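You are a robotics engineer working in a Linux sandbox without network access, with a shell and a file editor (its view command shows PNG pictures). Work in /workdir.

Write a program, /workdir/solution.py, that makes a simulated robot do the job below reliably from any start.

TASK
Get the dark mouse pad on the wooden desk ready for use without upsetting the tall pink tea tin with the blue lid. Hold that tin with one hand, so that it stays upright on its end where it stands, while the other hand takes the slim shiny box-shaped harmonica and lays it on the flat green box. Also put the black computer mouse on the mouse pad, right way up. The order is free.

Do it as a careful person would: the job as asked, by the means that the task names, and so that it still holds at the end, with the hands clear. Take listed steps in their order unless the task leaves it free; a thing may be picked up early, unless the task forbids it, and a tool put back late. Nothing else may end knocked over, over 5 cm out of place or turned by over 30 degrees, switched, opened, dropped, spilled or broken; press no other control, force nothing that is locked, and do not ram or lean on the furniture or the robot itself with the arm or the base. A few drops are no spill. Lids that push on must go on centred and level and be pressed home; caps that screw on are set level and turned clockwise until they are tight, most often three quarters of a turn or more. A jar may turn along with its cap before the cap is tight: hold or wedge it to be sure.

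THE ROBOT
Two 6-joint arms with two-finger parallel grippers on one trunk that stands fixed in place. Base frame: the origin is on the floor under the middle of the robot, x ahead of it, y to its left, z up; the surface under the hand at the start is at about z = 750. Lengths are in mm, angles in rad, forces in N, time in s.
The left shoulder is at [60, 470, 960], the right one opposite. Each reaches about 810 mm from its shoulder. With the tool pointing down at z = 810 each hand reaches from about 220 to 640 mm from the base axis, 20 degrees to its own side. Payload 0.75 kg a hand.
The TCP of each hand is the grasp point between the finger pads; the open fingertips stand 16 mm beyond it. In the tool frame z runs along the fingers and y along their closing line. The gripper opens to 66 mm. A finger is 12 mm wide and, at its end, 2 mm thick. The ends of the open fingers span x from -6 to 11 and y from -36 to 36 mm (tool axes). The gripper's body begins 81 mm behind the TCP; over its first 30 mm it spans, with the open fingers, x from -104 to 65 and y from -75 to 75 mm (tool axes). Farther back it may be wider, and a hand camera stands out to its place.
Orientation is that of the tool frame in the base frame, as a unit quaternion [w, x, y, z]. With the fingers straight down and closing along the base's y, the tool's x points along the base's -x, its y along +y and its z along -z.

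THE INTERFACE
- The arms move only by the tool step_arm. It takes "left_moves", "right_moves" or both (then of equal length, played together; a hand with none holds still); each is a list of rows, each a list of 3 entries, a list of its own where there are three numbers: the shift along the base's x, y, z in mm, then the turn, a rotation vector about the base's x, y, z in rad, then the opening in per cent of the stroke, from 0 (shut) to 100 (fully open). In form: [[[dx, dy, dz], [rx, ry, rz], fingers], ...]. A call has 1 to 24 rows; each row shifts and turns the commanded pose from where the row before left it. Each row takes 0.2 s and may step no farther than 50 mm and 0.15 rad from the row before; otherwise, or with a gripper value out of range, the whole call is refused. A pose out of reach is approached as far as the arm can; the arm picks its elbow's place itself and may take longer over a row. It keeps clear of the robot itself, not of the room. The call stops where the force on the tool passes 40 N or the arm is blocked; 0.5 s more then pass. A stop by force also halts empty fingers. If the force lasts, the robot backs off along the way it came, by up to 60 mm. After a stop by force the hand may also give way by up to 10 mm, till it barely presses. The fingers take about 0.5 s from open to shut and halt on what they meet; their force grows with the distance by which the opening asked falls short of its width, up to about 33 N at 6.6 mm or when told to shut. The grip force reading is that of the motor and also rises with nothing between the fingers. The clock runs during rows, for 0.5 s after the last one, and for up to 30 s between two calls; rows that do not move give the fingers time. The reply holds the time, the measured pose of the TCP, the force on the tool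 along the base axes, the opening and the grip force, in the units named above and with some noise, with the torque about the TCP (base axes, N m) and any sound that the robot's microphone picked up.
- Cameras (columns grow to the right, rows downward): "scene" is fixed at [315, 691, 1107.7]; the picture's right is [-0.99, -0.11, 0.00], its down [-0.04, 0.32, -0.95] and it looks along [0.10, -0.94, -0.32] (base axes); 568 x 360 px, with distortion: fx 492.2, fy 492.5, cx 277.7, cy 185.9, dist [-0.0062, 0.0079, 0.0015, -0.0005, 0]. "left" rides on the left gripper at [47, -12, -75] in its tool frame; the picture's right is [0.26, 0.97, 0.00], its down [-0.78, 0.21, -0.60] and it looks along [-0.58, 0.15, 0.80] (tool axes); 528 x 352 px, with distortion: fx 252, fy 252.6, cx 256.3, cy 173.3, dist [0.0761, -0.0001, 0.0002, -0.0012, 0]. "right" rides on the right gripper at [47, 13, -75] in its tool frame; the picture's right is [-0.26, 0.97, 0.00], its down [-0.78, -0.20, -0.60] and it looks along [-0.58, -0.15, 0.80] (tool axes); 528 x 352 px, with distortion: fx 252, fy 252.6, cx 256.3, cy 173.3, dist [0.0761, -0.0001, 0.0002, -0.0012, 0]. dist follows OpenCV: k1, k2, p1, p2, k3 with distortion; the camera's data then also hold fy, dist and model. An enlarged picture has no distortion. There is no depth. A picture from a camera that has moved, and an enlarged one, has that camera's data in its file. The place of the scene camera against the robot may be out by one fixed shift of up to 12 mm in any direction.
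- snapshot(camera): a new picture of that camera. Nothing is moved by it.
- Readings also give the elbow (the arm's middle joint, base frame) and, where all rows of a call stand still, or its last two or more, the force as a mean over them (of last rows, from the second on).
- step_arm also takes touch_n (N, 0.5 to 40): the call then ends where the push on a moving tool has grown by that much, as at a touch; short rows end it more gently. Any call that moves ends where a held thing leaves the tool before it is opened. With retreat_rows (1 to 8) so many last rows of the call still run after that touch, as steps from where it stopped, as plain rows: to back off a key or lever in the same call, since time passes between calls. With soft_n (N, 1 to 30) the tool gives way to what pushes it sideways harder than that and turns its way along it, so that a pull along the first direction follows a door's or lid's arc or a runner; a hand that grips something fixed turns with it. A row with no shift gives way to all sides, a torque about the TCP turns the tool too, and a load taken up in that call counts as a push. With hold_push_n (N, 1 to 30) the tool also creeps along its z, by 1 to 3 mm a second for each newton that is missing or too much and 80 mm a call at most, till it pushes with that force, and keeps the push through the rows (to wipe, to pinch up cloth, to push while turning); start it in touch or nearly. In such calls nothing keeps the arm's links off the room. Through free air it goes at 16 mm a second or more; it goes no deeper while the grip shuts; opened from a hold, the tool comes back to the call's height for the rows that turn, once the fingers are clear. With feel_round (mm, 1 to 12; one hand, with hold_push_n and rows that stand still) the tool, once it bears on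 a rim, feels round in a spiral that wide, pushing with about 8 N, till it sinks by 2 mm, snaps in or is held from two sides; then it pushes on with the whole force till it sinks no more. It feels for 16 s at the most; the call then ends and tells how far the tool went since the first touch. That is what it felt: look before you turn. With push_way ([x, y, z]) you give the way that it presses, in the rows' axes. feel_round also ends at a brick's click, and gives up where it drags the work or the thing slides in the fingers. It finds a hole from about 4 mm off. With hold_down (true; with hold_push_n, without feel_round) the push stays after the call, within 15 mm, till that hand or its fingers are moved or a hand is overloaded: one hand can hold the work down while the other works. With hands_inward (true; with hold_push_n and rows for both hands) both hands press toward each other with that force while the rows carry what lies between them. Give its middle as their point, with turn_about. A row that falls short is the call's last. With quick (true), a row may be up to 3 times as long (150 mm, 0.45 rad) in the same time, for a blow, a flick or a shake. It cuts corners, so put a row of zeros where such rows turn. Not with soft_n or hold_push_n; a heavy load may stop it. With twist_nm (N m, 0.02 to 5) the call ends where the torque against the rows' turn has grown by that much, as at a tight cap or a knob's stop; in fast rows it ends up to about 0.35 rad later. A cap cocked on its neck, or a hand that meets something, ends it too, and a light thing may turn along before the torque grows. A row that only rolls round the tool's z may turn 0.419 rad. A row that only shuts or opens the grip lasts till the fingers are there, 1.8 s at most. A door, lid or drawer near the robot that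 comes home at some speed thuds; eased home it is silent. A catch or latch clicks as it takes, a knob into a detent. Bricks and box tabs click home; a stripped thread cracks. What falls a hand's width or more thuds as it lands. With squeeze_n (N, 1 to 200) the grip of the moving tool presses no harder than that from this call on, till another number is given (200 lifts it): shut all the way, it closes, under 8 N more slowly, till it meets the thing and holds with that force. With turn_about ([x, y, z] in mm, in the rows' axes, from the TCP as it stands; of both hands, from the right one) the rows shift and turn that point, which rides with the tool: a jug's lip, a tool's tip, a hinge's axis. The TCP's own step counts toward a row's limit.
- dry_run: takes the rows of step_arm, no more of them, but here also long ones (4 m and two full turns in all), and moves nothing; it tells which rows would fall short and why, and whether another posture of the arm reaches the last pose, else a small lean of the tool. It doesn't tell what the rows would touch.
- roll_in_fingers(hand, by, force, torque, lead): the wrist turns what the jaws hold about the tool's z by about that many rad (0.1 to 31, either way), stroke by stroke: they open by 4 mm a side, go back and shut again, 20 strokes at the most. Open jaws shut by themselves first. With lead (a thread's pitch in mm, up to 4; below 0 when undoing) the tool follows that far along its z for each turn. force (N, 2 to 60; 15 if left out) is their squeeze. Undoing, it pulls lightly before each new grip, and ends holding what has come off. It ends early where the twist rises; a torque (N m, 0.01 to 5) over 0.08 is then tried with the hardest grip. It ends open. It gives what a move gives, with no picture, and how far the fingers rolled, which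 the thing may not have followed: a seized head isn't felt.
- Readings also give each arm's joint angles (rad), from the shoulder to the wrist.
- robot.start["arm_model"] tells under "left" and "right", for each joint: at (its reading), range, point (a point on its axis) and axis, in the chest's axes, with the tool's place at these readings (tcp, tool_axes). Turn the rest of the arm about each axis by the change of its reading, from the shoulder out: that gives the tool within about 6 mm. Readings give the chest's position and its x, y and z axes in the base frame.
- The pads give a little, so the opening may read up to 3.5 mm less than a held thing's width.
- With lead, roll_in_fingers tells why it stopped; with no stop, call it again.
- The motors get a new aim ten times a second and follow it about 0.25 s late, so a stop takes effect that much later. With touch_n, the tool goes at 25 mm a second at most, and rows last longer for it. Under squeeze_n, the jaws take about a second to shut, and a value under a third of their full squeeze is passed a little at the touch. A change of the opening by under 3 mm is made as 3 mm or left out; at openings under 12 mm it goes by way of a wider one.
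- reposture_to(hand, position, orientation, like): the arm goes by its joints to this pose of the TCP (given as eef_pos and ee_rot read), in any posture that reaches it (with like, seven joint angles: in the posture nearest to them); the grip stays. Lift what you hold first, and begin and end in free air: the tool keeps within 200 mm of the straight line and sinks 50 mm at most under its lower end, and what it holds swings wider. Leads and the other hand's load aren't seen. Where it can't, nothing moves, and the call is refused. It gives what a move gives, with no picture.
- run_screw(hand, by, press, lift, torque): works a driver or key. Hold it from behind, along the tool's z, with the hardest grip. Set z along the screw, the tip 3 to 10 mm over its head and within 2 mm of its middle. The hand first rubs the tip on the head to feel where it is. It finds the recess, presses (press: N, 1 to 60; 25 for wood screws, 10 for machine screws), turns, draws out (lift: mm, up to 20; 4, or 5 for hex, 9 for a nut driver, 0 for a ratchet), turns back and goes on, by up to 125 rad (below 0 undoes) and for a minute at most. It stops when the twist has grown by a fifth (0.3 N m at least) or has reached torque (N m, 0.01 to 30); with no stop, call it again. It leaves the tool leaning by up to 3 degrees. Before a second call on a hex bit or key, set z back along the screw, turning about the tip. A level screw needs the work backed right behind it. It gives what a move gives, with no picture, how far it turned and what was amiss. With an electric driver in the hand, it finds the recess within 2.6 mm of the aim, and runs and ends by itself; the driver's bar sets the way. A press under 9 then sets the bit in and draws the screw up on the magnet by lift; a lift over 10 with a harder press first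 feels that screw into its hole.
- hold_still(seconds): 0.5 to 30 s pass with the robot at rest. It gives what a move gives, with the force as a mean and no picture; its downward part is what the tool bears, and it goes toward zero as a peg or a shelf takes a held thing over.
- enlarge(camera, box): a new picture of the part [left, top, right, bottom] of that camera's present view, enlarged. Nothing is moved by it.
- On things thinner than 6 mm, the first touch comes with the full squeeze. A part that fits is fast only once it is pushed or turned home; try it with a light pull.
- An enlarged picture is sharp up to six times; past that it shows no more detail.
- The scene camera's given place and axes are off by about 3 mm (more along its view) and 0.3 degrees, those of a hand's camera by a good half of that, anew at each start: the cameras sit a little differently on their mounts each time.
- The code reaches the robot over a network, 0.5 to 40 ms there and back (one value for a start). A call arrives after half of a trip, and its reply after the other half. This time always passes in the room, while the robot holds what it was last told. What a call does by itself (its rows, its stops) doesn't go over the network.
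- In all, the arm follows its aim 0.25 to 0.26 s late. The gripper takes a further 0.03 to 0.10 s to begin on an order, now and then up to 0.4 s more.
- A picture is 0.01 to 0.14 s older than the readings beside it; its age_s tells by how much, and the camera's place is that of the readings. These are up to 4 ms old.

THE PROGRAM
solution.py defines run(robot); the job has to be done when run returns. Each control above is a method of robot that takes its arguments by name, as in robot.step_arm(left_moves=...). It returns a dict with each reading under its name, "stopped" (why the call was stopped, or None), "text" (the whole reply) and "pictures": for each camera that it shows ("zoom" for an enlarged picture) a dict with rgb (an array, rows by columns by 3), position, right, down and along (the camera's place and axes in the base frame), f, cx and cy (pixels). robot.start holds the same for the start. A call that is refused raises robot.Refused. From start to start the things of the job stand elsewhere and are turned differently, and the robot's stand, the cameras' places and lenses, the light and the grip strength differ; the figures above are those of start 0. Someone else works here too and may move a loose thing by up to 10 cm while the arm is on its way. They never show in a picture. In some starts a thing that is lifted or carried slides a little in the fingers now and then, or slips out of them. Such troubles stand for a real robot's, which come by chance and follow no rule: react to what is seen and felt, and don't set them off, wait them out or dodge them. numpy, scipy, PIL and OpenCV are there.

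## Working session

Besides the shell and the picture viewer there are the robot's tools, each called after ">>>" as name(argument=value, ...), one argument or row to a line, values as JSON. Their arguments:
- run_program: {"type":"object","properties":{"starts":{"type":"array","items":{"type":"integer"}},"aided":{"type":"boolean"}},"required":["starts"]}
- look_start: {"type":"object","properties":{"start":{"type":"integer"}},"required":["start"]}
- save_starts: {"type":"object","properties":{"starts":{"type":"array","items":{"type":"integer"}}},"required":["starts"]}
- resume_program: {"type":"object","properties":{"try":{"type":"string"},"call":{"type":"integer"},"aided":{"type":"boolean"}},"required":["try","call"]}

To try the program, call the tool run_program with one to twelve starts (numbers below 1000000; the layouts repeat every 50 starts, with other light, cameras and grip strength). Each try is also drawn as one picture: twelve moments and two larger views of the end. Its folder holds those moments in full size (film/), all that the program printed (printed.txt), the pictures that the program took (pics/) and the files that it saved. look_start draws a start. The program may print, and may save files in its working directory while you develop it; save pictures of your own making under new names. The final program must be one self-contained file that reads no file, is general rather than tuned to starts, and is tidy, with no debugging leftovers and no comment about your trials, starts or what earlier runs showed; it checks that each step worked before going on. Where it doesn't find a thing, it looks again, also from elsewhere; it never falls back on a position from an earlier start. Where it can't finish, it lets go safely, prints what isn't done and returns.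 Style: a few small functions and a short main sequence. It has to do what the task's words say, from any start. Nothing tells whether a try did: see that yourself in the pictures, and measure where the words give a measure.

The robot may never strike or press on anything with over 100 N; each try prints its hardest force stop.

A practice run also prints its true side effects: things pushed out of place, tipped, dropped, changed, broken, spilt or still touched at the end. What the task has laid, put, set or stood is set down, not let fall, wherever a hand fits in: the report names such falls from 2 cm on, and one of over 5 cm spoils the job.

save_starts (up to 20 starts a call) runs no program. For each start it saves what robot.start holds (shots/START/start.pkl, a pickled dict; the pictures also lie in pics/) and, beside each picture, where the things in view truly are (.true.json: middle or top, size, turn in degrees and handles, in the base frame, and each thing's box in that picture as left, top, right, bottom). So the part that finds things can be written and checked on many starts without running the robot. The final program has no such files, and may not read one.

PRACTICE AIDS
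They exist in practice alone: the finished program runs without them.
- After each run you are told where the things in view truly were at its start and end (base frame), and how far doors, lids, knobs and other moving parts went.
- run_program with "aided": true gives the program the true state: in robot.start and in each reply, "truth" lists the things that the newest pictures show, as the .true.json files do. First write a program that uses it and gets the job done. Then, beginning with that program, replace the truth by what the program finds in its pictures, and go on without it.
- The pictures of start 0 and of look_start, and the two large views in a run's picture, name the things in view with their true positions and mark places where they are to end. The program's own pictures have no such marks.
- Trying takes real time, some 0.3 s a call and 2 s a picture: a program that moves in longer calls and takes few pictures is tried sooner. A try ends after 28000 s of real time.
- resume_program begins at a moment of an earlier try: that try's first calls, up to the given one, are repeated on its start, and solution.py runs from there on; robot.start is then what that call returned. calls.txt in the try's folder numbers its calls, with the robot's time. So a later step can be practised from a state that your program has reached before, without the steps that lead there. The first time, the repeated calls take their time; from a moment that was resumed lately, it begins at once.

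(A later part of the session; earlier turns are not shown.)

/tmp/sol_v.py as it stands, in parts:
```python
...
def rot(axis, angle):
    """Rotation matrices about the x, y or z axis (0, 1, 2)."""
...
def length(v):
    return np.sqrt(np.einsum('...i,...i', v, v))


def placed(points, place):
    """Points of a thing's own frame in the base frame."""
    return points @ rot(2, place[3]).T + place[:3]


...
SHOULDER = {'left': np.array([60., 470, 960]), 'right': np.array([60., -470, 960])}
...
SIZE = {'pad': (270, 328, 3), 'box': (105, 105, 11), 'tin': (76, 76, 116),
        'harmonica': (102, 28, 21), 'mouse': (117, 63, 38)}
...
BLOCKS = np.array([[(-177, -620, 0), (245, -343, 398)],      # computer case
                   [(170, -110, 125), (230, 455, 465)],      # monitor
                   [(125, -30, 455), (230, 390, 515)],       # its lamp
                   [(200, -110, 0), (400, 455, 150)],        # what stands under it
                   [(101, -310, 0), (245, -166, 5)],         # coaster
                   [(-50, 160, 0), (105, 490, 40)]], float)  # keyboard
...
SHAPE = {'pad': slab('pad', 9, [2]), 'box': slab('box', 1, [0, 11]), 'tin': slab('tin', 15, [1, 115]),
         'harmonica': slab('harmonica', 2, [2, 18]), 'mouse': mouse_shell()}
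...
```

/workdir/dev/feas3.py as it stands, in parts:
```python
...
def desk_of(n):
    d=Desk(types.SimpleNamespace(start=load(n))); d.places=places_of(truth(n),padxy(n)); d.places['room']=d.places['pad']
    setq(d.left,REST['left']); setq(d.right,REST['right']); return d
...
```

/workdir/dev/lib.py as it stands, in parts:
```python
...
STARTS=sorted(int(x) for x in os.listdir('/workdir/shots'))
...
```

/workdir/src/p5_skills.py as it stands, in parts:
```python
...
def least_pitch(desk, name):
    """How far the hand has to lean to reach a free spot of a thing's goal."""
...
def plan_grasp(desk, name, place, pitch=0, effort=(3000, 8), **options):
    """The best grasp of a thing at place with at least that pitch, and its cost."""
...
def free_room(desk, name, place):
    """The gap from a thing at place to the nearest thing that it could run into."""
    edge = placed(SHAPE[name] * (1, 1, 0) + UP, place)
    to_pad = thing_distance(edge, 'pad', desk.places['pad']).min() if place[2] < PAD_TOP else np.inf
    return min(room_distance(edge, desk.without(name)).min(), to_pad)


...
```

```bash
cd /workdir; cat src/p5_skills.py; cat src/x0_log.py
```

```text
# ---------------------------------------------------------------- holding the tin

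def crowding(arm, q, places, wanted, **options):
    """The cost of postures (first axis: stages of a move) that are close to things or stretched out."""
    return (np.maximum(wanted - arm.clearance(q, places, low=True, **options).min(0), 0)**2 / 8
            + 8 * np.maximum(.8 - q[..., 2].min(0), 0))


TIN_SPAN = 54.


def tin_grip(place, v, back=0, up=0):
    """The tin is wider than the gripper opens, so one fingertip goes on its lid and one against its wall.

    v holds the wall, the lean toward it, the lean along it and the side of the camera.
    """
    wall, lean, sideways, flip = v.T
    facing = rot(2, place[3] + np.pi / 2 * np.floor(wall))
    R = facing @ rot(1, -lean) @ rot(0, sideways) @ rot(2, np.sign(flip) * np.pi / 2) @ DOWN
    half, corner = TIN_SPAN / 2 + 1, 6 * np.abs(np.sin(sideways))
    inward = half * np.cos(lean) - corner * np.sin(lean) - SIZE['tin'][0] / 2 + 1.5 - back
    height = SIZE['tin'][2] - half * np.sin(lean) + corner * np.cos(lean) + up
    return R, place[:3] + apply(facing, np.stack([inward, 0 * inward, height], -1)) - R @ FINGERTIP


def plan_tin_grip(desk):
    """Chooses a grip on the tin that leaves the right hand room at the harmonica."""
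    v, _ = plan_grasp(desk, 'harmonica', desk.places['harmonica'], other_q=REST['left'])
    taking = joints_for('right', *grasp_pose('harmonica', desk.places['harmonica'], v, up=20))

    def cost(v):
        q = np.stack([joints_for('left', *tin_grip(desk.places['tin'], v, *away)) for away in ((0, 0), (45, 55))])
        return (crowding(desk.left, q, desk.without('tin'), 25, other_q=REST['right'])
                + crowding(desk.left, q[:1], desk.without('tin'), 50, other_q=taking) / 10
                + ((v[:, 1] - .62) / .15)**2 + (v[:, 2] / .4)**2)

    best, least = optimise(cost, [0, .5, -.8, -1], [3.99, .85, .8, 1], 2500)
    note('tin grip', best, least)
    return best


def hold_tin(desk):
    """Steadies the tin with the left hand and leaves that hand pressing on it."""
    arm = desk.left
    desk.right.travel(REST['right'], desk.places)
    for _ in range(4):
        v = plan_tin_grip(desk)
        arm.travel(joints_for('left', *tin_grip(desk.places['tin'], v, 45, 55)), desk.places)
        if desk.still_there('tin', View(arm)):
            arm.opening = TIN_SPAN
            arm.settle(*tin_grip(desk.places['tin'], v, 10, 20), 3)
            arm.settle(*tin_grip(desk.places['tin'], v, 5, 9), 2)
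            arm.follow([joints_for('left', *tin_grip(desk.places['tin'], v, 0, 5))], 3)
            sunk = arm.press(18)
            note('pressed', sunk, arm.pose()[1] - tin_grip(desk.places['tin'], v)[1], arm.read('wrist_force'), arm.read('grip_width'))
            arm.grip(TIN_SPAN - 10, squeeze_n=7)
            off = arm.pose()[1] - tin_grip(desk.places['tin'], v)[1]
            note('held', off, arm.read('wrist_force'), arm.read('grip_width'), arm.read('finger_force'))
            if sunk < 13 and length(off) < 10 and arm.read('finger_force') > 2:
                return
            let_go_of_tin(desk)
        desk.find_again('tin', arm)
    raise Trouble('the tin could not be held')


def let_go_of_tin(desk):
    arm = desk.left
    arm.grip(STROKE)
    R, p = arm.pose()
    arm.settle(R, p + 25 * UP - 12 * R[:, 2], 6)
    arm.settle(R, p + 50 * UP - 30 * R[:, 2], 8)


# ---------------------------------------------------------------- picking up

GOAL = {'harmonica': 'box', 'mouse': 'pad'}
OPENING = {'harmonica': 54., 'mouse': STROKE}
# The range of a grasp (the camera's side, pitch, roll, skew, place along the thing), and its usual spread.
# The mouse is widest at its base, and is taken there, level, just behind its side buttons.
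GRASPS = {'harmonica': ([-1, -1.1, -.5, -.5, -32], [1, 1.1, .5, .5, 32], [np.inf, .7, .18, .25, 25]),
          'mouse': ([-1, -1, -.15, -.02, -13], [1, 1, .02, .02, -12], [np.inf, .6, .08, .25, np.inf])}


def in_view(R, p, back):
    """A pose drawn back along the camera's line of sight."""
    return R, p + back * (.55 * R[..., 0] - R[..., 2])


def grasp_pose(name, place, v, up=0, back=0):
    """The tool's pose across a thing; higher up it keeps a little to the left, clear of the mouse's side buttons."""
    flip, pitch, roll, skew, along = v.T
    across = rot(2, place[..., 3] + skew)
    R = across @ rot(0, roll) @ rot(1, pitch) @ rot(2, np.pi * (flip > 0)) @ DOWN
    tips = np.stack([-8 * np.sin(pitch), np.full_like(pitch, up / 10),
                     2.5 + (OPENING[name] / 2 + 2) * np.abs(np.sin(roll)) + 6 * np.abs(np.sin(pitch)) + up], -1)
    middle = place[..., :3] + along[..., None] * rot(2, place[..., 3])[..., 0]
    return in_view(R, middle + apply(across, tips) - R @ FINGERTIP, back)


def spots(desk, name, v):
    """Places on a thing's goal, by two numbers from -1 to 1 and the yaw; on the box there is only the middle."""
    goal = GOAL[name]
    own = np.c_[v[:, :2] * (np.array(SIZE[goal][:2]) / 2 - 65).clip(0), np.full(len(v), SIZE[goal][2])]
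    return np.c_[placed(own, desk.places[goal]), v[:, 2]]


def least_pitch(desk, name):
    """How far the hand has to lean to reach a free spot of a thing's goal."""
    rest = desk.without(name, GOAL[name])

    def cost(v):
        spot = spots(desk, name, v)
        q = joints_for('right', *grasp_pose(name, spot, np.pad(v[:, 3:], ((0, 0), (0, 3)))))
        tight = np.maximum(SIZE[name][0] / 2 + 10 - room_distance(spot[:, :3] + 20 * UP, rest), 0)
        return crowding(desk.right, q[None], rest, 20) + tight + 2 * v[:, 4]

    return optimise(cost, [-1, -1, -4, -1, 0], [1, 1, 4, 1, 1])[0][4]


def plan_grasp(desk, name, place, pitch=0, effort=(3000, 8), **options):
    """The best grasp of a thing at place with at least that pitch, and its cost."""
    low, high, usual = GRASPS[name]

    def cost(v):
        q = np.stack([joints_for('right', *grasp_pose(name, place, v, *away)) for away in ((0, 0), (30, 0), (25, 45))])
        return (crowding(desk.right, q, desk.without(name), 12, opening=OPENING[name], **options)
                + (np.maximum(pitch - np.abs(v[:, 1]), 0) / .04)**2 + ((v / usual)**2).sum(1))

    return optimise(cost, low, high, *effort)


# Where along a thing it may be pushed; on the mouse these points are clear of the side buttons.
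PUSH_POINTS = {'harmonica': (-38, -18, 18, 38), 'mouse': (-40, -22, 40)}


def pushed(name, place, along, angle):
    """Where a thing gets that is turned by a push across it: it pivots about a point beyond its middle."""
    pivot = -(.3 * SIZE[name][0])**2 / along
    return place + np.r_[pivot * (rot(2, place[3]) - rot(2, place[3] + angle))[:, 0], angle]


def push_pose(name, place, along, angle, w, share, gap=0, up=0, back=0):
    """The pose of the shut fingers at a share of a push; w holds their azimuth, lean, roll and height."""
    place, side, R = pushed(name, place, along, share * angle), -np.sign(along * angle), aimed(*w.T[:3])
    overhang = np.arctan2(R[..., 2] @ rot(2, place[3])[:, 1] * side, -R[..., 2, 2]) + .27
    slope = np.tan(np.clip(overhang, 0, 1.2))[..., None]
    apart = np.abs(SHAPE[name][:, 0] - along)
    section = SHAPE[name][apart < apart.min() + 8]
    rise = section[:, 2] - w[..., 3:]
    flank = (section[:, 1] + np.where(rise > 0, slope, 1) * rise + 4 * np.hypot(1, slope)).max(-1)
    tip = np.stack(np.broadcast_arrays(along, side * (flank + gap), w[..., 3] + up), -1)
    return in_view(R, placed(tip, place) - R @ FINGERTIP, back)


def free_room(desk, name, place):
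    """The gap from a thing at place to the nearest thing that it could run into."""
    edge = placed(SHAPE[name] * (1, 1, 0) + UP, place)
    to_pad = thing_distance(edge, 'pad', desk.places['pad']).min() if place[2] < PAD_TOP else np.inf
    return min(room_distance(edge, desk.without(name)).min(), to_pad)


def plan_push(desk, name, pitch, along, angle):
    """The best way to turn a thing by an angle, and the cost of that with the grasp that is to follow."""
    place, side = desk.places[name], -np.sign(along * angle) * rot(2, desk.places[name][3] + angle / 2)[:, 1]

    def cost(w):
        poses = [push_pose(name, place, along, angle, w, *stage) for stage in ((0, 10, 35, 45), (0, 10), (.5,), (1,))]
        R, p = poses[0]
        sight = apply(np.swapaxes(R, 1, 2), place[:3] - p) - desk.right.mount[1]
        over_buttons = (name == 'mouse' and along > 0) * 30 + 1
        return (crowding(desk.right, np.stack([joints_for('right', *pose) for pose in poses]), desk.without(name), 10, opening=0)
                + 20 * np.maximum(.93 - sight @ desk.right.mount[0][:, 2] / length(sight), 0)
                + over_buttons * np.maximum(R[:, :, 2] @ side, 0) + w[:, 1]**2 + (w[:, 3] / 20)**2)

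    way = [pushed(name, place, along, share * angle) for share in (0, .3, .6, 1)]
    gaps = [free_room(desk, name, at) for at in way]
    total = max(min(gaps[0], 12) - min(gaps), 0)**2 / 8 + angle**2
    if total > 12:
        return np.inf, None
    w, least = optimise(cost, [-1.5, 0, -4, 8], [2, 1.1, 4, .6 * SIZE[name][2]], 600, 6)
    if total + least > 14:
        return np.inf, None
    return total + least + hardship(plan_grasp(desk, name, way[-1], pitch, (600, 5))[1]), (along, angle, w)


def hardship(cost):
    """A grasp's cost on the scale of pushes; from 16 on the hand may brush something."""
    return 4 * np.log1p(cost / 3) + 12 * (cost > 16)


def approach(desk, name, pose):
    """Brings the open right hand to a pose over a thing; tells whether the thing is still there."""
    desk.right.opening = STROKE
    desk.right.travel(joints_for('right', *pose), desk.places)
    desk.right.settle(*pose, 8)
    return desk.still_there(name, View(desk.right))


def back_off(arm, opening):
    """Stops bearing down, opens the fingers and lifts them clear."""
    arm.follow([arm.joints()])
    arm.grip(opening)
    arm.load = NO_LOAD
    R, p = arm.pose()
    arm.settle(R, p + 50 * UP, 8, 10)


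def push(desk, name, along, angle, w):
    arm = desk.right

    def pose(*stage):
        return push_pose(name, desk.places[name], along, angle, w, *stage)

    if approach(desk, name, pose(0, 10, 35, 45)):
        arm.grip(0, squeeze_n=10)
        arm.settle(*pose(0, 10, 35), 4)
        if arm.settle(*pose(0, 10), 2.5, 8):
            arm.follow([joints_for('right', *pose(*stage)) for stage in [*np.linspace(0, 1, 8)[:, None], (1, 8)]], 6)
            desk.places[name] = pushed(name, desk.places[name], along, angle)
        back_off(arm, 0)
        arm.grip(STROKE)


def holds(arm, name):
    return {'harmonica': 19 < arm.read('grip_width') < 42, 'mouse': 52 < arm.read('grip_width') < 65}[name]


def grasp(desk, name, v):
    """Takes a thing with the right hand, fingertips on the desk; tells whether it is held."""
    arm = desk.right
    if not approach(desk, name, grasp_pose(name, desk.places[name], v, 25, 45)):
        return False
    arm.opening = OPENING[name]
    arm.settle(*grasp_pose(name, desk.places[name], v, 30), 3)
    arm.settle(*grasp_pose(name, desk.places[name], v, 18), 2, 8)
    down = arm.settle(*grasp_pose(name, desk.places[name], v, 2), 3, 5)
    arm.press(9 + 12 * abs(v[2]))
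    note('down', (arm.pose()[1] - grasp_pose(name, desk.places[name], v)[1]) @ rot(2, desk.places[name][3]), arm.read('wrist_force'))
    if down:
        arm.grip(0, squeeze_n=30)
        note('closed', arm.read('grip_width'), arm.read('finger_force'))
        if holds(arm, name):
            return True
    back_off(arm, OPENING[name])
    return False


def pick(desk, name):
    """Grasps a thing, or only turns it if it lies badly for the hand; gives the load, if there is one."""
    pitch = least_pitch(desk, name)
    v, cost = plan_grasp(desk, name, desk.places[name], pitch)
    note('grasp', name, pitch, v, cost)
    if cost > 7:
        total, best = min((plan_push(desk, name, pitch, along, way * angle) for along in PUSH_POINTS[name]
                           for way in (1, -1) for angle in (.3, .55, .8, 1.05, 1.3)), key=lambda plan: plan[0])
        note('shove', best, total)
        if total < hardship(cost):
            return push(desk, name, *best)
    if cost > 45:
        raise Trouble(f'the {name} lies where the hand cannot take it')
    return Load(desk, name, v) if grasp(desk, name, v) else None


# ---------------------------------------------------------------- carrying and setting down

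CARRY_HEIGHT = 778.


class Load:
    """A thing in the right hand, which has squared it up. Its place has a fifth number: its roll."""

    def __init__(self, desk, name, v):
        self.desk, self.name, self.arm = desk, name, desk.right
        self.R, self.p = grasp_pose(name, np.zeros(4), v * (1, 1, 0, 0, 1), -2.5)
        self.arm.load = np.array([(4, *(ball[:3] - self.p) @ self.R, ball[3]) for ball in core(name)])
        del desk.places[name]

    def place(self):
        R, p = self.arm.pose()
        M = R @ self.R.T
        return np.r_[p - M @ self.p, np.arctan2(M[1, 0], M[0, 0]), np.arcsin(M[2, 1])]

    def joints(self, place):
        turned = rot(2, place[..., 3]) @ rot(0, place[..., 4])
        return joints_for('right', turned @ self.R, place[..., :3] + turned @ self.p)

    def plan(self):
        """A low way over the desk to a free spot of the goal (on the box: along a diagonal)."""
        goal, start = GOAL[self.name], self.place()
        rest, opening = self.desk.without(goal), OPENING[self.name]
        start[2] = CARRY_HEIGHT

        def ways(v):
            spot = np.c_[spots(self.desk, self.name, v) + (0, 0, 0, start[3]), np.zeros(len(v))]
            end = np.where(np.arange(5) == 2, CARRY_HEIGHT, spot)
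            via = (start + end) / 2 + v[:, 3:]
            return np.concatenate([np.linspace(start + 0 * end, via, 6), np.linspace(via, end, 6)[1:], [spot]])

        def cost(v):
            way = ways(v)
            q = self.joints(way)
            return (crowding(self.arm, q[2:], rest, 16, opening=opening) + crowding(self.arm, q[1:2], rest, 8, opening=opening)
                    + crowding(self.arm, q[-1:], rest, 35, opening=opening) / 20 + (np.diff(q, axis=0)**2).sum((0, 2))
                    + (v[:, :2]**4).sum(1) + length(v[:, 3:5]) / 100 + v[:, 5] / 8 + (v[:, 6:]**2).sum(1)
                    + 8 * (goal == 'box') * np.cos(2 * (way[-1, :, 3] - self.desk.places[goal][3]))**2)

        best, least = optimise(cost, [-1, -1, -3.3, -150, -150, 0, -1, -.3], [1, 1, 3.3, 150, 150, 40, 1, .3], 1000, 10)
        note('carry', best, least)
        if least > 60:
            raise Trouble(f'there is no way for the {self.name} to the {goal}')
        return ways(best[None])[:, 0]

    def carry(self):
        """Goes to above the goal as last seen; gives the spot on it, or None if the thing has slipped out."""
        way = self.plan()
        for stretch, pace in ((way[:1], 8), (way[1:6], 18), (way[6:-1], 18)):
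            now = self.place()
            now[3] += np.round((stretch[0, 3] - now[3]) / (2 * np.pi)) * 2 * np.pi
            self.arm.follow(self.joints(densely([now, *stretch], 4)), pace)
            if not holds(self.arm, self.name):
                return None
        return way[-1]

    def set_down(self, spot=None):
        """Lowers the thing by the soft shoulder till it rests on the spot, or on what is under it, and lets go."""
        spot = self.place() if spot is None else spot
        spot[2] = self.desk.height_under(self.name, spot[:2])
        if holds(self.arm, self.name):
            above = self.joints(spot)
            above[1] -= 18 / length(spot[:3] - SHOULDER['right'])
            self.arm.settle(*tool_pose('right', above), 4)
            self.arm.press(self.place()[2] - spot[2] + 9)
        self.desk.places[self.name] = np.r_[self.place()[:2], spot[2], self.place()[3]]
        note('set', self.place() - spot, self.arm.read('wrist_force'), self.arm.read('grip_width'))
        back_off(self.arm, OPENING[self.name])


def deliver(desk, load):
    """Carries a load to its goal, makes sure that the box is still there, and sets the load down."""
    goal, spot = GOAL[load.name], None
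    try:
        for _ in range(3):
            spot, before = load.carry(), desk.places[goal]
            if spot is None or goal == 'pad':
                break
            if desk.still_there(goal, View(load.arm), {load.name: load.place()}):
                spot[:2] += desk.places[goal][:2] - before[:2]
                break
            spot, q = None, load.arm.joints()
            desk.find_again(goal, load.arm)
            load.arm.travel(q, desk.places)
    finally:
        load.set_down(spot)


def lies_on_goal(desk, name):
    goal = GOAL[name]
    own = (desk.places[name][:3] - desk.places[goal][:3]) @ rot(2, desk.places[goal][3])
    return (np.abs(own[:2]) < np.array(SIZE[goal][:2]) / 2 - {'box': 30, 'pad': 50}[goal]).all()


def bring(desk, name):
    """Brings a thing onto its goal, looking again and starting over after a push, a miss or a slip."""
    for _ in range(10):
        load = pick(desk, name)
        if load:
            deliver(desk, load)
            desk.locate(GOAL[name])
        desk.locate(name)
        if lies_on_goal(desk, name):
            return
    raise Trouble(f'the {name} could not be brought onto the {GOAL[name]}')


def move_harmonica(desk):
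    hold_tin(desk)
    try:
        bring(desk, 'harmonica')
    finally:
        desk.left.reading = desk.right.reading
        note('tin after', desk.left.pose()[1], desk.left.read('wrist_force'), desk.left.read('grip_width'), desk.left.read('finger_force'))
        let_go_of_tin(desk)
        desk.left.travel(REST['left'], desk.places)


def run(robot):
    desk = Desk(robot)
    desk.survey()
    for job in (move_harmonica, lambda desk: bring(desk, 'mouse')):
        try:
            job(desk)
        except Trouble as trouble:
            print('Not done:', trouble)
    desk.right.travel(REST['right'], desk.places)


# ---- development log
import pickle, time
np.set_printoptions(precision=2, suppress=True, linewidth=200)
LOG = {'views': [], 'notes': []}
def note(*a):
    LOG['notes'].append((len(LOG['views']), a)); open('notes.txt', 'a').write(' '.join(['[%d]' % len(LOG['views'])] + [('%.2f' % x if isinstance(x, (float, np.floating)) else str(x)) for x in a]) + '\n')
_init = View.__init__
def _logged(self, arm):
    robot = arm.robot; got = {}
    class Tap:
        def snapshot(s, camera):
            got['r'] = robot.snapshot(camera=camera); return got['r']
    arm.robot = Tap(); _init(self, arm); arm.robot = robot
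    LOG['views'].append((arm.side, arm.read_joints(), arm.other.read_joints(), float(arm.read('grip_width')), got['r']['pictures'][arm.side]))
    LOG.setdefault('state', []).append(({k: v.copy() for k, v in LOG['desk'].places.items()}, arm.error.copy(), got['r'].get('truth'), arm.reading['t']))
View.__init__ = _logged
_step = Arm.step
def _logstep(self, rows, **o):
    before = tool_pose(self.side, self.read_joints()); ok = _step(self, rows, **o); r = self.reading
    T = {t['name']: (t.get('centre', t.get('top')), t.get('yaw'), t.get('tilt')) for t in r.get('truth') or [] if t['name'] in ('tea tin', 'harmonica', 'wireless mouse', 'green string box', 'mouse pad')}
    T.update({t['name']: t['now'] for t in r.get('truth') or [] if abs(t.get('now', 0)) > .05})
    LOG.setdefault('steps', []).append(dict(side=self.side, t=r['t'], n=len(rows), shift=np.sum([a for a, b in rows], 0), spin=np.sum([b for a, b in rows], 0), before=before, after=tool_pose(self.side, self.read_joints()), pose=self.pose(), opening=self.opening, o=o, truth=T, views=len(LOG['views']),
        r={k: v for k, v in r.items() if k not in ('text', 'truth', 'pictures')}))
    if not ok: note('STOP', self.side, self.reading['t'], self.reading['stopped'][:100], self.read('wrist_force'), self.joints())
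    return ok
Arm.step = _logstep
_dinit = Desk.__init__
def _d(self, robot):
    _dinit(self, robot); LOG['desk'] = self
Desk.__init__ = _d
_run = run
def run(robot):
    try: _run(robot)
    except Trouble as e: print('TROUBLE', e); LOG['trouble'] = e
    finally:
        d = LOG['desk']
        pickle.dump((robot.start, None, None, LOG['views']), open('log.pkl', 'wb'))
        pickle.dump(LOG.get('steps'), open('steps.pkl', 'wb'))
        pickle.dump((LOG.get('state'), d.places, d.left.error, d.right.error), open('state.pkl', 'wb'))
```

```bash
cd /workdir; ls dev; for f in build.py ed.py fake.py feas3.py nn.sh tr.py st.py tin.py pu.py multi.py show.py vis.py tops.py need.py; do echo "=== $f"; cat dev/$f; done
```

```text
__pycache__
a.txt
b.txt
build.py
dbg.py
ed.py
fake.py
feas.py
feas2.py
feas3.py
fit0.py
fit_005_start21.png
fit_005_start6.png
fitj.py
gt.py
hand.py
hard.py
kin.py
lib.py
m1.png
m2.png
mont.py
multi.py
need.py
nn.sh
ortho.py
ortho_raw.npy
ov.py
ov2.py
ov3.py
plan0.py
plot.py
pu.py
ref.npz
ref.py
shell.npy
shell.py
show.py
slack.py
st.py
steps.py
summ.py
tau.py
tin.py
tops.py
tr.py
vis.py
=== build.py
import sys,glob
parts=sys.argv[2:]
open(sys.argv[1],'w').write(''.join(open(glob.glob(f'/workdir/src/{p}*.py')[0]).read() for p in parts))
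=== ed.py
def edit(p,*pairs):
    s=open('/workdir/'+p).read()
    for a,b in pairs:
        assert s.count(a)==1,(p,a,s.count(a)); s=s.replace(a,b)
    open('/workdir/'+p,'w').write(s)
=== fake.py
"""Kinematic stand-in for the robot with flat-coloured pictures, to try the flow offline."""
import sys,os,numpy as np,time,cv2,traceback; sys.path.insert(0,'/workdir')
import solution as S
from lib import load,truth,padxy,STARTS,proj
from feas2 import places_of
COL={'pad':(85,55,45),'box':(50,120,60),'tin':(120,130,190),'harmonica':(200,200,200),'mouse':(35,30,32)}
class Fake:
    def __init__(s,n,P=None):
        s.start=load(n); s.r=dict(s.start); s.r['stopped']=None; s.P=P or places_of(truth(n),padxy(n)); s.P['room']=s.P['pad']; s.cmd={}; s.minc={}; s.rows=0; s.held=None
        s.mount={h:S.Arm(s,h).mount for h in S.SHOULDER}
    def q(s,h): return np.delete(s.r[h+'_joint angles'],2)*S.JOINT_SIGNS[h]
    def step_arm(s,left_moves=None,right_moves=None,**k):
        s.r=dict(s.r)
        for h,m in(('left',left_moves),('right',right_moves)):
            if not m: continue
            Q=[s.q(h)]; s.cmd.setdefault(h,S.tool_pose(h,Q[0]))
            for d,w,g in m:
                assert np.linalg.norm(d)<=50 and np.linalg.norm(w)<=.15,(d,w)
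                R,p=s.cmd[h]=S.turn(w)@s.cmd[h][0],s.cmd[h][1]+d; q=S.joints_for(h,R,p); q[1]=np.clip(Q[-1][1],q[1]-.022,q[1]+.022); s.rows+=1
                for _ in range(60):
                    R,p=S.tool_pose(h,q); tips=p+(S.FINGERTIP+[[0,g*.33,0],[0,-g*.33,0]])@R.T
                    if tips[:,2].min()>750 and not (h=='left' and S.thing_distance(tips[tips[:,2].argmax()],'tin',s.P['tin'])<0): break
                    q[1]-=.001
                d=p-S.tool_pose(h,Q[-1])[1]; Q.append(q); tip=p+R@S.FINGERTIP
                if h=='right' and g==0 and not s.held and hasattr(s,'push') or (h=='right' and g==0 and not s.held and s.r[h+'_grip_width']<5):
                    for n in('mouse','harmonica'):
                        for _ in range(30):
                            if S.thing_distance(tip*[1,1,0]+[0,0,s.P[n][2]+8],n,s.P[n])<4 and tip[2]<775:
                                at=s.P[n]; u=np.array(d[:2])/(np.linalg.norm(d[:2])+1e-9); r=tip[:2]-at[:2]; a=r[0]*u[1]-r[1]*u[0]; c=.3*S.SIZE[n][0]
                                s.P[n]=at+np.r_[u*c*c,0,a]/(a*a+c*c)
            Q=np.array(Q); assert np.abs(np.diff(Q,axis=0)).max()<.5,np.abs(np.diff(Q,axis=0)).max()
            w=g*.66; s.r[h+'_finger_force']=5
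            if h=='right':
                if g>0: s.held=None
                elif not s.held and s.r[h+'_grip_width']>30:
                    for n in('mouse','harmonica'):
                        if S.thing_distance(tip,n,s.P[n])<3: s.held=(n,R.T@S.rot(2,s.P[n][3]),R.T@(s.P[n][:3]-p))
                if s.held:
                    n,a,b=s.held; M=R@a; s.P[n]=np.r_[p+R@b,np.arctan2(M[1,0],M[0,0])]; w=S.SIZE[n][1]-1
            B=S.arm_balls(w); C=S.ball_centres(h,Q[1:],B); o='left' if h=='right' else 'right'; Bo=S.arm_balls(66); Co=S.ball_centres(o,s.q(o),Bo)
            for key,v in((h[0]+'room',S.room_distance(C,{k:v for k,v in s.P.items() if k=='room' or (k=='tin' and h=='right')})-B[:,4]),('arms',S.length(C[:,:,None]-Co)-B[:,4,None]-Bo[:,4])):
                if s.rows>8: s.minc[key]=min(s.minc.get(key,999),int(v.min()))
            s.r[h+'_joint angles']=np.insert(Q[-1]*S.JOINT_SIGNS[h],2,0); s.r[h+'_grip_width']=w
        return s.r
    def hold_still(s,seconds): return s.r
    def snapshot(s,camera):
        R,p=S.tool_pose(camera,s.q(camera)); C=R@s.mount[camera][0]; pic=dict(s.start['pictures'][camera]); pic.update(position=p+R@s.mount[camera][1],right=C[:,0],down=C[:,1],along=C[:,2],dist=np.zeros(5))
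        im=np.zeros((352,528,3),np.uint8)+np.uint8([170,110,65])
        for n in['pad','box']+sorted(['tin','mouse','harmonica'],key=lambda n:-S.length(s.P[n][:3]-pic['position'])):
            X=S.placed(S.SHAPE[n],s.P[n]); a=X[:,None]+np.linspace(0,1,9)[:,None,None,None]*(X-X[:,None]) if n=='pad' else X
            uv,z=proj(pic,a.reshape(-1,3)); uv=uv[z>15]
            if len(uv)>2: cv2.fillConvexPoly(im,cv2.convexHull(np.rint(uv*8).astype(np.int32)),COL[n],cv2.LINE_AA,3)
        pic['rgb']=im; return {'pictures':{camera:pic}}
def one(n,P=None):
    d=f'/tmp/fake{n}'; os.makedirs(d,exist_ok=True); os.chdir(d); open('notes.txt','w'); S.LOG.clear(); S.LOG.update(views=[],notes=[])
    f=Fake(n%50,P); t=time.time(); msg=''; said=[]; S.print=lambda *a:said.append(str(a[-1]))
    try: S.run(f); msg=' '.join(said)
    except Exception as e: msg=repr(e) if isinstance(e,S.Trouble) else traceback.format_exc()[-500:]
    costs=' '.join('%s %.1f'%(a[0][:2],a[-1]) for k,a in S.LOG['notes'] if a[0] in('grasp','carry','tin grip','shove'))
    return '%2d %3.0fs rows %d views %d %s | %s | har %.0f mouse %s %s'%(n,time.time()-t,f.rows,len(S.LOG['views']),list(f.minc.values()),costs,S.length(f.P['harmonica'][:2]-f.P['box'][:2]),(f.P['mouse']-f.P['pad'])[:2].round(),msg)
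if __name__=='__main__':
    import multiprocessing as mp
    with mp.Pool(2) as pool:
        for o in pool.imap(one,list(map(int,sys.argv[1:])) or STARTS): print(o,flush=True)
=== feas3.py
import sys,numpy as np,types,time,cv2; sys.path.insert(0,'/workdir')
import solution as S
from solution import *
from lib import load,truth,padxy,STARTS
from feas2 import places_of
S.note=lambda *a:None
def setq(arm,q): arm.reading={arm.side+'_joint angles':np.insert(q*JOINT_SIGNS[arm.side],2,0)}
def desk_of(n):
    d=Desk(types.SimpleNamespace(start=load(n))); d.places=places_of(truth(n),padxy(n)); d.places['room']=d.places['pad']
    setq(d.left,REST['left']); setq(d.right,REST['right']); return d
def one(n):
    d=desk_of(n); out={}
    v=plan_tin_grip(d); setq(d.left,joints_for('left',*tin_grip(d.places['tin'],v)))
    for name in ('harmonica','mouse'):
        out[name]=[dict(d.places),[]]
        for _ in range(4):
            pitch=least_pitch(d,name); v,c=plan_grasp(d,name,d.places[name],pitch); out[name][1].append(c)
            if c<7: break
            tot,best=min((plan_push(d,name,pitch,al,way*an) for al in PUSH_POINTS[name] for way in (1,-1) for an in (.3,.55,.8,1.05,1.3)),key=lambda p:p[0])
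            if not tot<hardship(c): break
            out[name][1].append((tot,best)); d.places[name]=pushed(name,d.places[name],*best[:2])
        if name=='harmonica': setq(d.left,REST['left']); d.places['harmonica']=d.places['box']+(0,0,11,.785)
    return n,out
def top(P,name,w,label):
    im=np.full((300,330,3),255,np.uint8); px=lambda X:np.int32(np.c_[(300-X[:,1])/2,(800-X[:,0])/2])
    for lo,hi in BLOCKS: cv2.polylines(im,[px(placed(np.array([[lo[0],lo[1],0],[lo[0],hi[1],0],[hi[0],hi[1],0],[hi[0],lo[1],0]]),P['room']))],True,(160,160,160))
    for k,at in P.items():
        if k!='room': cv2.polylines(im,[cv2.convexHull(px(placed(SHAPE[k],at)))],True,(0,0,0))
    cv2.circle(im,tuple(px(placed(np.array([[40.,0,0]]),P[name]))[0]),2,(0,0,0),-1)
    at=P[name]
    for tot,b in w:
        for s in (0,1):
            R,p=push_pose(name,at,*b,s); cv2.polylines(im,[px(np.array([p+R@FINGERTIP,p-100*R[:,2]]))],False,(0,0,255))
        at=pushed(name,at,*b[:2]); cv2.polylines(im,[cv2.convexHull(px(placed(SHAPE[name],at)))],True,(255,0,0))
    cv2.putText(im,label,(2,295),0,.45,(0,120,0)); return im
if __name__=='__main__':
    import multiprocessing as mp; from mont import mont; ims=[]
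    with mp.Pool(2) as pool:
        for n,out in pool.imap(one,list(map(int,sys.argv[1:])) or STARTS):
            for name,(P,L) in out.items():
                if L[0]>7:
                    print(n,name[:3],*['%.0f'%x if np.isscalar(x) else '(%.0f: %d %.2f lean %.2f h %.0f)'%(x[0],*x[1][:2],x[1][2][1],x[1][2][3]) for x in L])
                    if len(L)!=3 or L[-1]>12: ims.append(top(P,name,L[1::2],'%d %s'%(n,name)))
    if ims: mont(ims[:10],'m1.png',cols=5,w=330,h=300)
=== nn.sh
#!/bin/bash
# notes of a run without the survey's
for d in /workdir/runs/$1_start${2:-*}; do echo "== $(basename $d)"; grep -vE '^\[[169]\] search' $d/notes.txt | sed -E 's/([0-9])\. /\1 /g; s/  */ /g; s/\[ /[/g; s/ \]/]/g; s/array//g; s/np.float[0-9]*//g' | cut -c1-130; done
=== tr.py
"""print changes of true places over a run"""
import pickle,sys,numpy as np
S=pickle.load(open(f'../runs/{sys.argv[1]}/steps.pkl','rb')); last={}; lim=float(sys.argv[2]) if len(sys.argv)>2 else 1.2
for s in S:
    out=[]
    for k,v in s['truth'].items():
        if not isinstance(v,tuple): out.append('%s %.2f'%(k,v)); continue
        x=np.r_[v[0],v[1],v[2] or 0]
        if k in last and np.abs(x-last[k]).max()>lim: out.append('%s %s'%(k.split()[-1],np.round(x-last[k],1))); last[k]=x
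        last.setdefault(k,x)
    if out: print('%.0f'%s['t'],s['side'][0],'v%d'%s['views'],s['n'],'cmd',s['shift'].round(),'w %.0f'%s['r'][s['side']+'_grip_width'],'|',' '.join(out))
=== st.py
"""steps with calibrated tip height"""
import pickle,sys,numpy as np
np.set_printoptions(precision=1,suppress=True,linewidth=200)
S=pickle.load(open(f'../runs/{sys.argv[1]}/steps.pkl','rb')); a,b=float(sys.argv[2]),float(sys.argv[3]); name={'m':'wireless mouse','h':'harmonica','t':'tea tin','p':'mouse pad'}.get(sys.argv[4]) if len(sys.argv)>4 else None
f=lambda v:' '.join('%.0f'%x for x in v)
for s in S:
    if a<=s['t']<=b:
        h=s['side']; r=s['r']; R,p=s['pose']; w=r[h+'_grip_width']; tips=p+np.array([(x,y,16) for x in(-1,11) for y in(-w/2,w/2)])@R.T; T=s['truth'].get(name)
        print('%.0f'%s['t'],h[0],s['n'],'cmd',f(s['shift']),'got',f(s['after'][1]-s['before'][1]),'tip',f(tips.mean(0)[:2]),'%.1f'%tips[:,2].min(),'F',f(r[h+'_wrist_force']),'w',w,*(['|',f(T[0]),T[1],T[2]] if T else []))
=== tin.py
"""the tin and the left hand during the hold"""
import pickle,sys,numpy as np,glob
for f in sorted(glob.glob(f'../runs/{sys.argv[1]}*/steps.pkl')):
    S=pickle.load(open(f,'rb')); last=None; T0=None; print('==',f.split('/')[2]); on=False
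    for s in S:
        r=s['r']; T=s['truth'].get('tea tin'); P=s['truth'].get('mouse pad')
        if T and T0 is None: T0=np.r_[T[0][:2],T[1]]
        was=on; on=r['left_grip_width']<62
        if not on and not was: continue
        x=np.r_[r['left_eef_pos'],r['left_grip_width'],r['left_finger_force'],(np.r_[T[0][:2],T[1]]-T0) if T else np.zeros(3)*np.nan,(T[2] or 0) if T else np.nan]
        if last is None or np.nanmax(np.abs(x-last))>1.6 or not on:
            print('%.0f'%s['t'],s['side'][0],'L %.0f %.0f %.0f w %.1f f %.1f tin %.0f %.0f %.0f tilt %.0f'%tuple(x),'F',np.round(r['left_wrist_force'])); last=x if last is None else np.where(np.isnan(x),last,x)
=== pu.py
"""pushes: tip and thing in the thing's true starting frame (calibrated frame shifted by the estimate before the push)"""
import pickle,sys,numpy as np,glob
sys.path.insert(0,'/workdir'); from solution import rot,FINGERTIP,length
for f in sorted(glob.glob(f'../runs/{sys.argv[1]}*/steps.pkl')):
    S=pickle.load(open(f,'rb')); st=pickle.load(open(f.replace('steps','state'),'rb'))[0]; N=[l for l in open(f.replace('steps.pkl','notes.txt')) if 'shove' in l]
    for i,(a,b) in enumerate(zip(S,S[1:])):
        if b['side']=='right' and a['r']['right_grip_width']<3 and b['r']['right_grip_width']<3:
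            for name,d in(('wireless mouse',90),('harmonica',0)):
                if name in a['truth'] and name in b['truth']:
                    A,B=a['truth'][name],b['truth'][name]; R=rot(2,np.radians(A[1]+d)); mv=(np.array(B[0])-A[0])@R; dy=(B[1]-A[1]+180)%360-180
                    if length(mv)>5:
                        P=st[b['views']-1][0]['pad']; T=[s['truth']['mouse pad'][0] for s in S[:i+1] if 'mouse pad' in s['truth']]; T0=np.array(T[0]); P0=st[9][0]['room']
                        def tip(s): Rr,p=s['pose']; x=(p+Rr@FINGERTIP-P0[:3])@rot(2,P0[3]-np.radians(.8))+np.r_[T0[:2],750]; return (x-np.r_[A[0][:2],750])@R
                        n=[l for l in N if int(l[1:l.index(']')])<b['views']][-1]
                        print(f.split('/')[2][4:],n[n.index('('):n.index(', array')],'tip',tip(a).round(),'->',tip(b).round(),'dir',(b['pose'][0][:,2]@R).round(2),'moved',mv[:2].round(),'turned %.2f'%np.radians(dy),'pad',(np.array(b['truth']['mouse pad'][0])-T[-1])[:2] if 'mouse pad' in b['truth'] else '')
=== multi.py
"""multi.py run:view ... draws views with the places known just after them"""
from show import *
ims=[];lab=[];C={}
for a in sys.argv[1:]:
    f,i=a.split(':'); i=int(i); f=f.replace('_','_start')
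    if f not in C: C[f]=loadstate(f)
    A,V,T,st,P=C[f]; ims.append(draw(V[i],st[i+1][0] if i+1<len(st) else P)); lab.append(a)
c=3 if len(ims)>4 else 2
mont(ims,'m1.png',cols=min(c,len(ims)),w=480,h=320,labels=lab)
=== show.py
from vis import *
def loadstate(f):
    A,V,T=loadlog(f); st,P,le,re_=pickle.load(open(f'/workdir/runs/{f}/state.pkl','rb')); A[0].error,A[1].error=re_,le
    return A,V,T,st,P
if __name__=='__main__':
    f=sys.argv[1]; A,V,T,st,P=loadstate(f); idx=[int(x) for x in sys.argv[2:]] or range(9,len(V))
    ims=[draw(V[i],st[i+1][0] if i+1<len(st) else P) for i in idx]
    c=3 if len(ims)<=9 else 4
    mont(ims,'m1.png',cols=min(c,len(ims)),w=528 if c==3 else 420,h=352 if c==3 else 280,labels=['%d t%.0f'%(i,st[i][3]) for i in idx])
=== vis.py
import sys,time,pickle,types,importlib,subprocess,glob
subprocess.run('python /workdir/dev/build.py /tmp/sol_v.py p1 p2 p3',shell=True); sys.path.insert(0,'/tmp')
from sol_v import *
import sol_v as S
from lib import truth,padxy,bright
from mont import mont
from feas2 import places_of
np.set_printoptions(precision=2,suppress=True,linewidth=200)
def loadlog(f):
    start,pad,m,L=pickle.load(open(f'/workdir/runs/{f}/log.pkl','rb'))
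    rb=types.SimpleNamespace(start=start); A={h:Arm(rb,h) for h in ('right','left')}; V=[]
    for h,q,oq,w,pic in L:
        rb.snapshot=lambda camera:{'pictures':{h:pic}}; A[h].reading={h+'_joint angles':np.insert(q*JOINT_SIGNS[h],2,0),h+'_grip_width':w}
        v=View(A[h]); v.rgb=pic['rgb']; V.append(v)
    n=int(f.split('start')[1])%50
    return list(A.values()),V,places_of(truth(n),padxy(n))
def draw(v,places,k=1):
    im=bright(v.rgb,.7); im[v.open<.5]//=2; im=cv2.resize(im,None,fx=k,fy=k,interpolation=cv2.INTER_CUBIC)
    for n,at in [kv for kv in places.items() if kv[0]!='room']:
        for u in Outline(v,n,at,places).pixels: cv2.circle(im,tuple(np.rint((u+.5)*k-.5).astype(int)),1,(0,255,255),-1)
    return im
def rel(at,pad): return np.r_[((at[:3]-pad[:3])@rot(2,pad[3]))[:2],np.degrees(at[3]-pad[3])]
PER={'box':90,'tin':90,'harmonica':180,'mouse':360}
def err(n,P,T):
    e=rel(P[n],P['pad'])-rel(T[n],T['pad']); e[2]=(e[2]+PER[n]/2)%PER[n]-PER[n]/2; return e
if __name__=='__main__':
  ims=[]
  for f in sys.argv[1:]:
    A,V,T=loadlog(f); t=time.time()
    c=[fit('pad',at,V[:1],{},25) for at in candidates('pad',DESK,V[:1],{},(520,80),(170,260))]; print(c)
    P={'pad':max(c,key=lambda a:a[1])[0]}
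    for i in range(len(V)):
        calibrate(A,V[:i+1],P); print(i,P['pad']-T['pad'],np.degrees(V[i].arm.error[:9]),V[i].arm.error[9:],'%.1f'%(time.time()-t))
    for n in ('tin','box','harmonica','mouse'):
        c=[fit(n,at,V,P,10) for at in candidates(n,T[n][2],V,P,P['pad'][:2]+(-45,-85),(190,250))]
        P[n]=max(c,key=lambda a:a[1])[0]; print(n,err(n,P,T),np.array([a[1] for a in c]),'%.1f'%(time.time()-t))
    calibrate(A,V,P); print(P['pad']-T['pad'],[(np.degrees(a.error[:9]),a.error[9:]) for a in A])
    ims+=[draw(v,P) for v in V]
  mont(ims[:9],'m1.png',cols=3,w=528,h=352)
=== tops.py
from feas3 import *
from mont import mont
ims=[]
for n in map(int,sys.argv[1:]):
    d=desk_of(n); im=top(d.places,'mouse',[],str(n)); px=lambda X:np.int32(np.c_[(300-X[:,1])/2,(800-X[:,0])/2])
    for h in SHOULDER:
        a=d.places['harmonica'][:2]; u=SHOULDER[h][:2]-a; cv2.polylines(im,[px(np.array([a,a+u*.4]))],False,(0,200,0))
    ims.append(im)
mont(ims,'m1.png',cols=4,w=330,h=300)
=== need.py
"""least roll needed for a grasp, per layout"""
from feas3 import *
def why(arm,q,places,opening):
    B=arm_balls(opening); C=ball_centres(arm.side,q,B); o={}
    for k in places:
        if k not in('room','pad'): o[k[:3]]=(thing_distance(C,k,places[k])-B[:,4]).min()
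    o['room']=(room_distance(C,{'room':places['room']})-B[:,4]).min(); o['desk']=(C[...,:-12,2]-B[:-12,4]).min()-747
    Bo=arm_balls(66); Co=ball_centres(arm.other.side,arm.other.joints(),Bo); o['arm']=(length(C[...,None,:]-Co)-B[:,4,None]-Bo[:,4]).min()-15
    return ' '.join('%s %.0f'%kv for kv in o.items() if kv[1]<16)+' q3 %.2f'%q[...,2].min()
def one(n):
    d=desk_of(n); out=[]
    for name in ('harmonica','mouse'):
        low,high,usual=[list(x) for x in GRASPS[name]]; res=[]
        for roll in (.15,.3,.45,.6):
            low[2],high[2]=-roll,roll; usual[2]=.6
            if name=='mouse': low[4],high[4],low[3],high[3]=-24,-16,-.15,.15
            keep=GRASPS[name]; GRASPS[name]=(low,high,usual); v,c=plan_grasp(d,name,d.places[name]); GRASPS[name]=keep; res.append(c)
            if c<6: break
        if len(res)>1:
            q=np.stack([joints_for('right',*grasp_pose(name,d.places[name],v,*a)) for a in ((0,0),(30,0),(25,50))])
            at=d.places[name]; out.append('%2d %s r %.0f rel yaw %.0f'%(n,name[:3],length(at[:2]-SHOULDER['right'][:2]),np.degrees(at[3]-np.arctan2(at[1]+470,at[0]-60))%360)+' costs '+' '.join('%.0f'%c for c in res)+' v '+str(v)+' '+why(d.right,q,d.without(name),OPENING[name]))
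        d.places['harmonica']=d.places['box']+(0,0,11,.785)
    return out
if __name__=='__main__':
    import multiprocessing as mp
    with mp.Pool(2) as pool:
        for o in pool.imap(one,list(map(int,sys.argv[1:])) or STARTS):
            for l in o: print(l,flush=True)
```

View /workdir/start0/pics/000_scene.png

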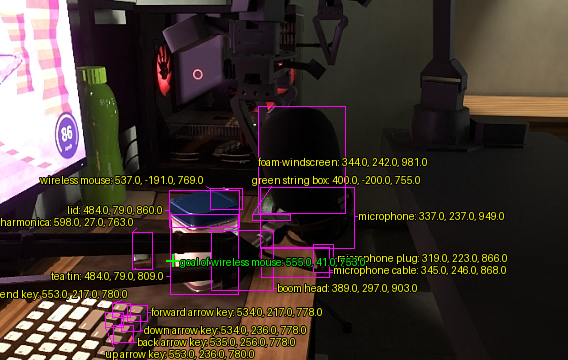

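```bash
cd /workdir/dev; export OMP_NUM_THREADS=1 OPENBLAS_NUM_THREADS=1; cat > all_top.py <<'E'
from feas3 import *
im=np.full((900,1000,3),255,np.uint8); k=1.6
px=lambda X:np.int32(np.c_[(200-X[:,1])*k,(260-X[:,0])*k])
for lo,hi in BLOCKS: cv2.polylines(im,[px(np.array([[lo[0],lo[1],0],[lo[0],hi[1],0],[hi[0],hi[1],0],[hi[0],lo[1],0]]))],True,(160,160,160))
cv2.polylines(im,[cv2.convexHull(px(SHAPE['pad']))],True,(0,0,0))
for n in STARTS:
    d=desk_of(n); P=d.places; own=lambda at:np.r_[(at[:3]-P['pad'][:3])@rot(2,P['pad'][3]),at[3]-P['pad'][3]]
    for name,c in(('mouse',(0,0,255)),('harmonica',(255,0,0)),('box',(0,160,0)),('tin',(200,0,200))):
        at=own(P[name]); L=SIZE[name][0]/2 if name in('mouse','harmonica') else 4
        cv2.polylines(im,[px(placed(np.array([[-L,0,0],[L,0,0]]),at))],False,c); cv2.putText(im,str(n),tuple(px(placed(np.array([[L,0,0]]),at))[0]),0,.4,c)
    s=(SHOULDER['right']-P['pad'][:3])@rot(2,P['pad'][3]); m=P['mouse']; r=m[:2]-SHOULDER['right'][:2]
    pitch=least_pitch(d,'mouse'); c=plan_grasp(d,'mouse',m,pitch)[1]
    print(n,'pad',P['pad'][:2].round(),'r %.0f az %.0f rel %.0f pitch %.2f cost %.0f room %.0f'%(length(r),np.degrees(np.arctan2(r[1],r[0])),np.degrees(m[3]-np.arctan2(r[1],r[0]))%360,pitch,c,free_room(d,'mouse',m)))
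cv2.imwrite('m1.png',im)
E
python all_top.py
```

```text
0 pad [555.  41.] r 553 az 30 rel 15 pitch 0.05 cost 1 room 14
1 pad [505.  91.] r 523 az 37 rel 220 pitch 0.65 cost 132 room 27
3 pad [505.  91.] r 497 az 41 rel 226 pitch 0.34 cost 0 room 14
4 pad [505. 141.] r 579 az 41 rel 116 pitch 0.70 cost 1 room 26
5 pad [505.  91.] r 527 az 38 rel 188 pitch 0.40 cost 158 room 25
6 pad [555.  91.] r 606 az 32 rel 153 pitch 0.44 cost 2 room 26
7 pad [505.  91.] r 549 az 34 rel 350 pitch 0.06 cost 39 room 35
10 pad [505.  91.] r 534 az 37 rel 67 pitch 0.65 cost 2 room 16
11 pad [505.  91.] r 593 az 33 rel 61 pitch 0.06 cost 203 room 13
12 pad [555.  91.] r 601 az 33 rel 2 pitch 0.23 cost 40 room 22
13 pad [555.  91.] r 630 az 31 rel 236 pitch 0.46 cost 708 room 18
14 pad [505.  91.] r 528 az 38 rel 235 pitch 0.17 cost 4 room 12
15 pad [555. 141.] r 614 az 35 rel 116 pitch 0.46 cost 1 room 25
16 pad [505.  41.] r 535 az 28 rel 97 pitch 0.65 cost 1 room 30
17 pad [505.  91.] r 577 az 34 rel 73 pitch 0.06 cost 33 room 9
18 pad [505. 191.] r 624 az 43 rel 15 pitch 0.77 cost 501 room 12
19 pad [505.  91.] r 528 az 38 rel 240 pitch 0.66 cost 17 room 16
20 pad [555.  91.] r 647 az 30 rel 237 pitch 0.23 cost 1071 room 6
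21 pad [505.  91.] r 560 az 38 rel 155 pitch 0.46 cost 1 room 16
22 pad [555.  91.] r 554 az 32 rel 330 pitch 0.62 cost 5 room 38
23 pad [505.  91.] r 562 az 33 rel 151 pitch 0.62 cost 13 room 19
26 pad [505.  91.] r 513 az 35 rel 348 pitch 0.06 cost 37 room 28
27 pad [505.  91.] r 573 az 37 rel 336 pitch 0.67 cost 1 room 17
28 pad [505.  91.] r 545 az 34 rel 4 pitch 0.06 cost 142 room 40
29 pad [505.  91.] r 557 az 32 rel 329 pitch 0.66 cost 6 room 17
30 pad [505.  91.] r 565 az 32 rel 158 pitch 0.25 cost 79 room 13
31 pad [555.  41.] r 587 az 24 rel 254 pitch 0.44 cost 222 room 12
32 pad [505.  91.] r 532 az 33 rel 109 pitch 0.06 cost 1 room 24
33 pad [555. 141.] r 600 az 34 rel 130 pitch 0.82 cost 2 room 34
34 pad [505. 141.] r 618 az 35 rel 227 pitch 0.42 cost 949 room 12
35 pad [505.  91.] r 508 az 36 rel 167 pitch 0.16 cost 116 room 37
36 pad [505. 141.] r 544 az 37 rel 126 pitch 0.88 cost 8 room 25
37 pad [555.  91.] r 599 az 30 rel 146 pitch 0.55 cost 4 room 22
38 pad [555.  91.] r 575 az 35 rel 180 pitch 0.48 cost 81 room 23
39 pad [505.  91.] r 549 az 32 rel 357 pitch 0.36 cost 203 room 22
```

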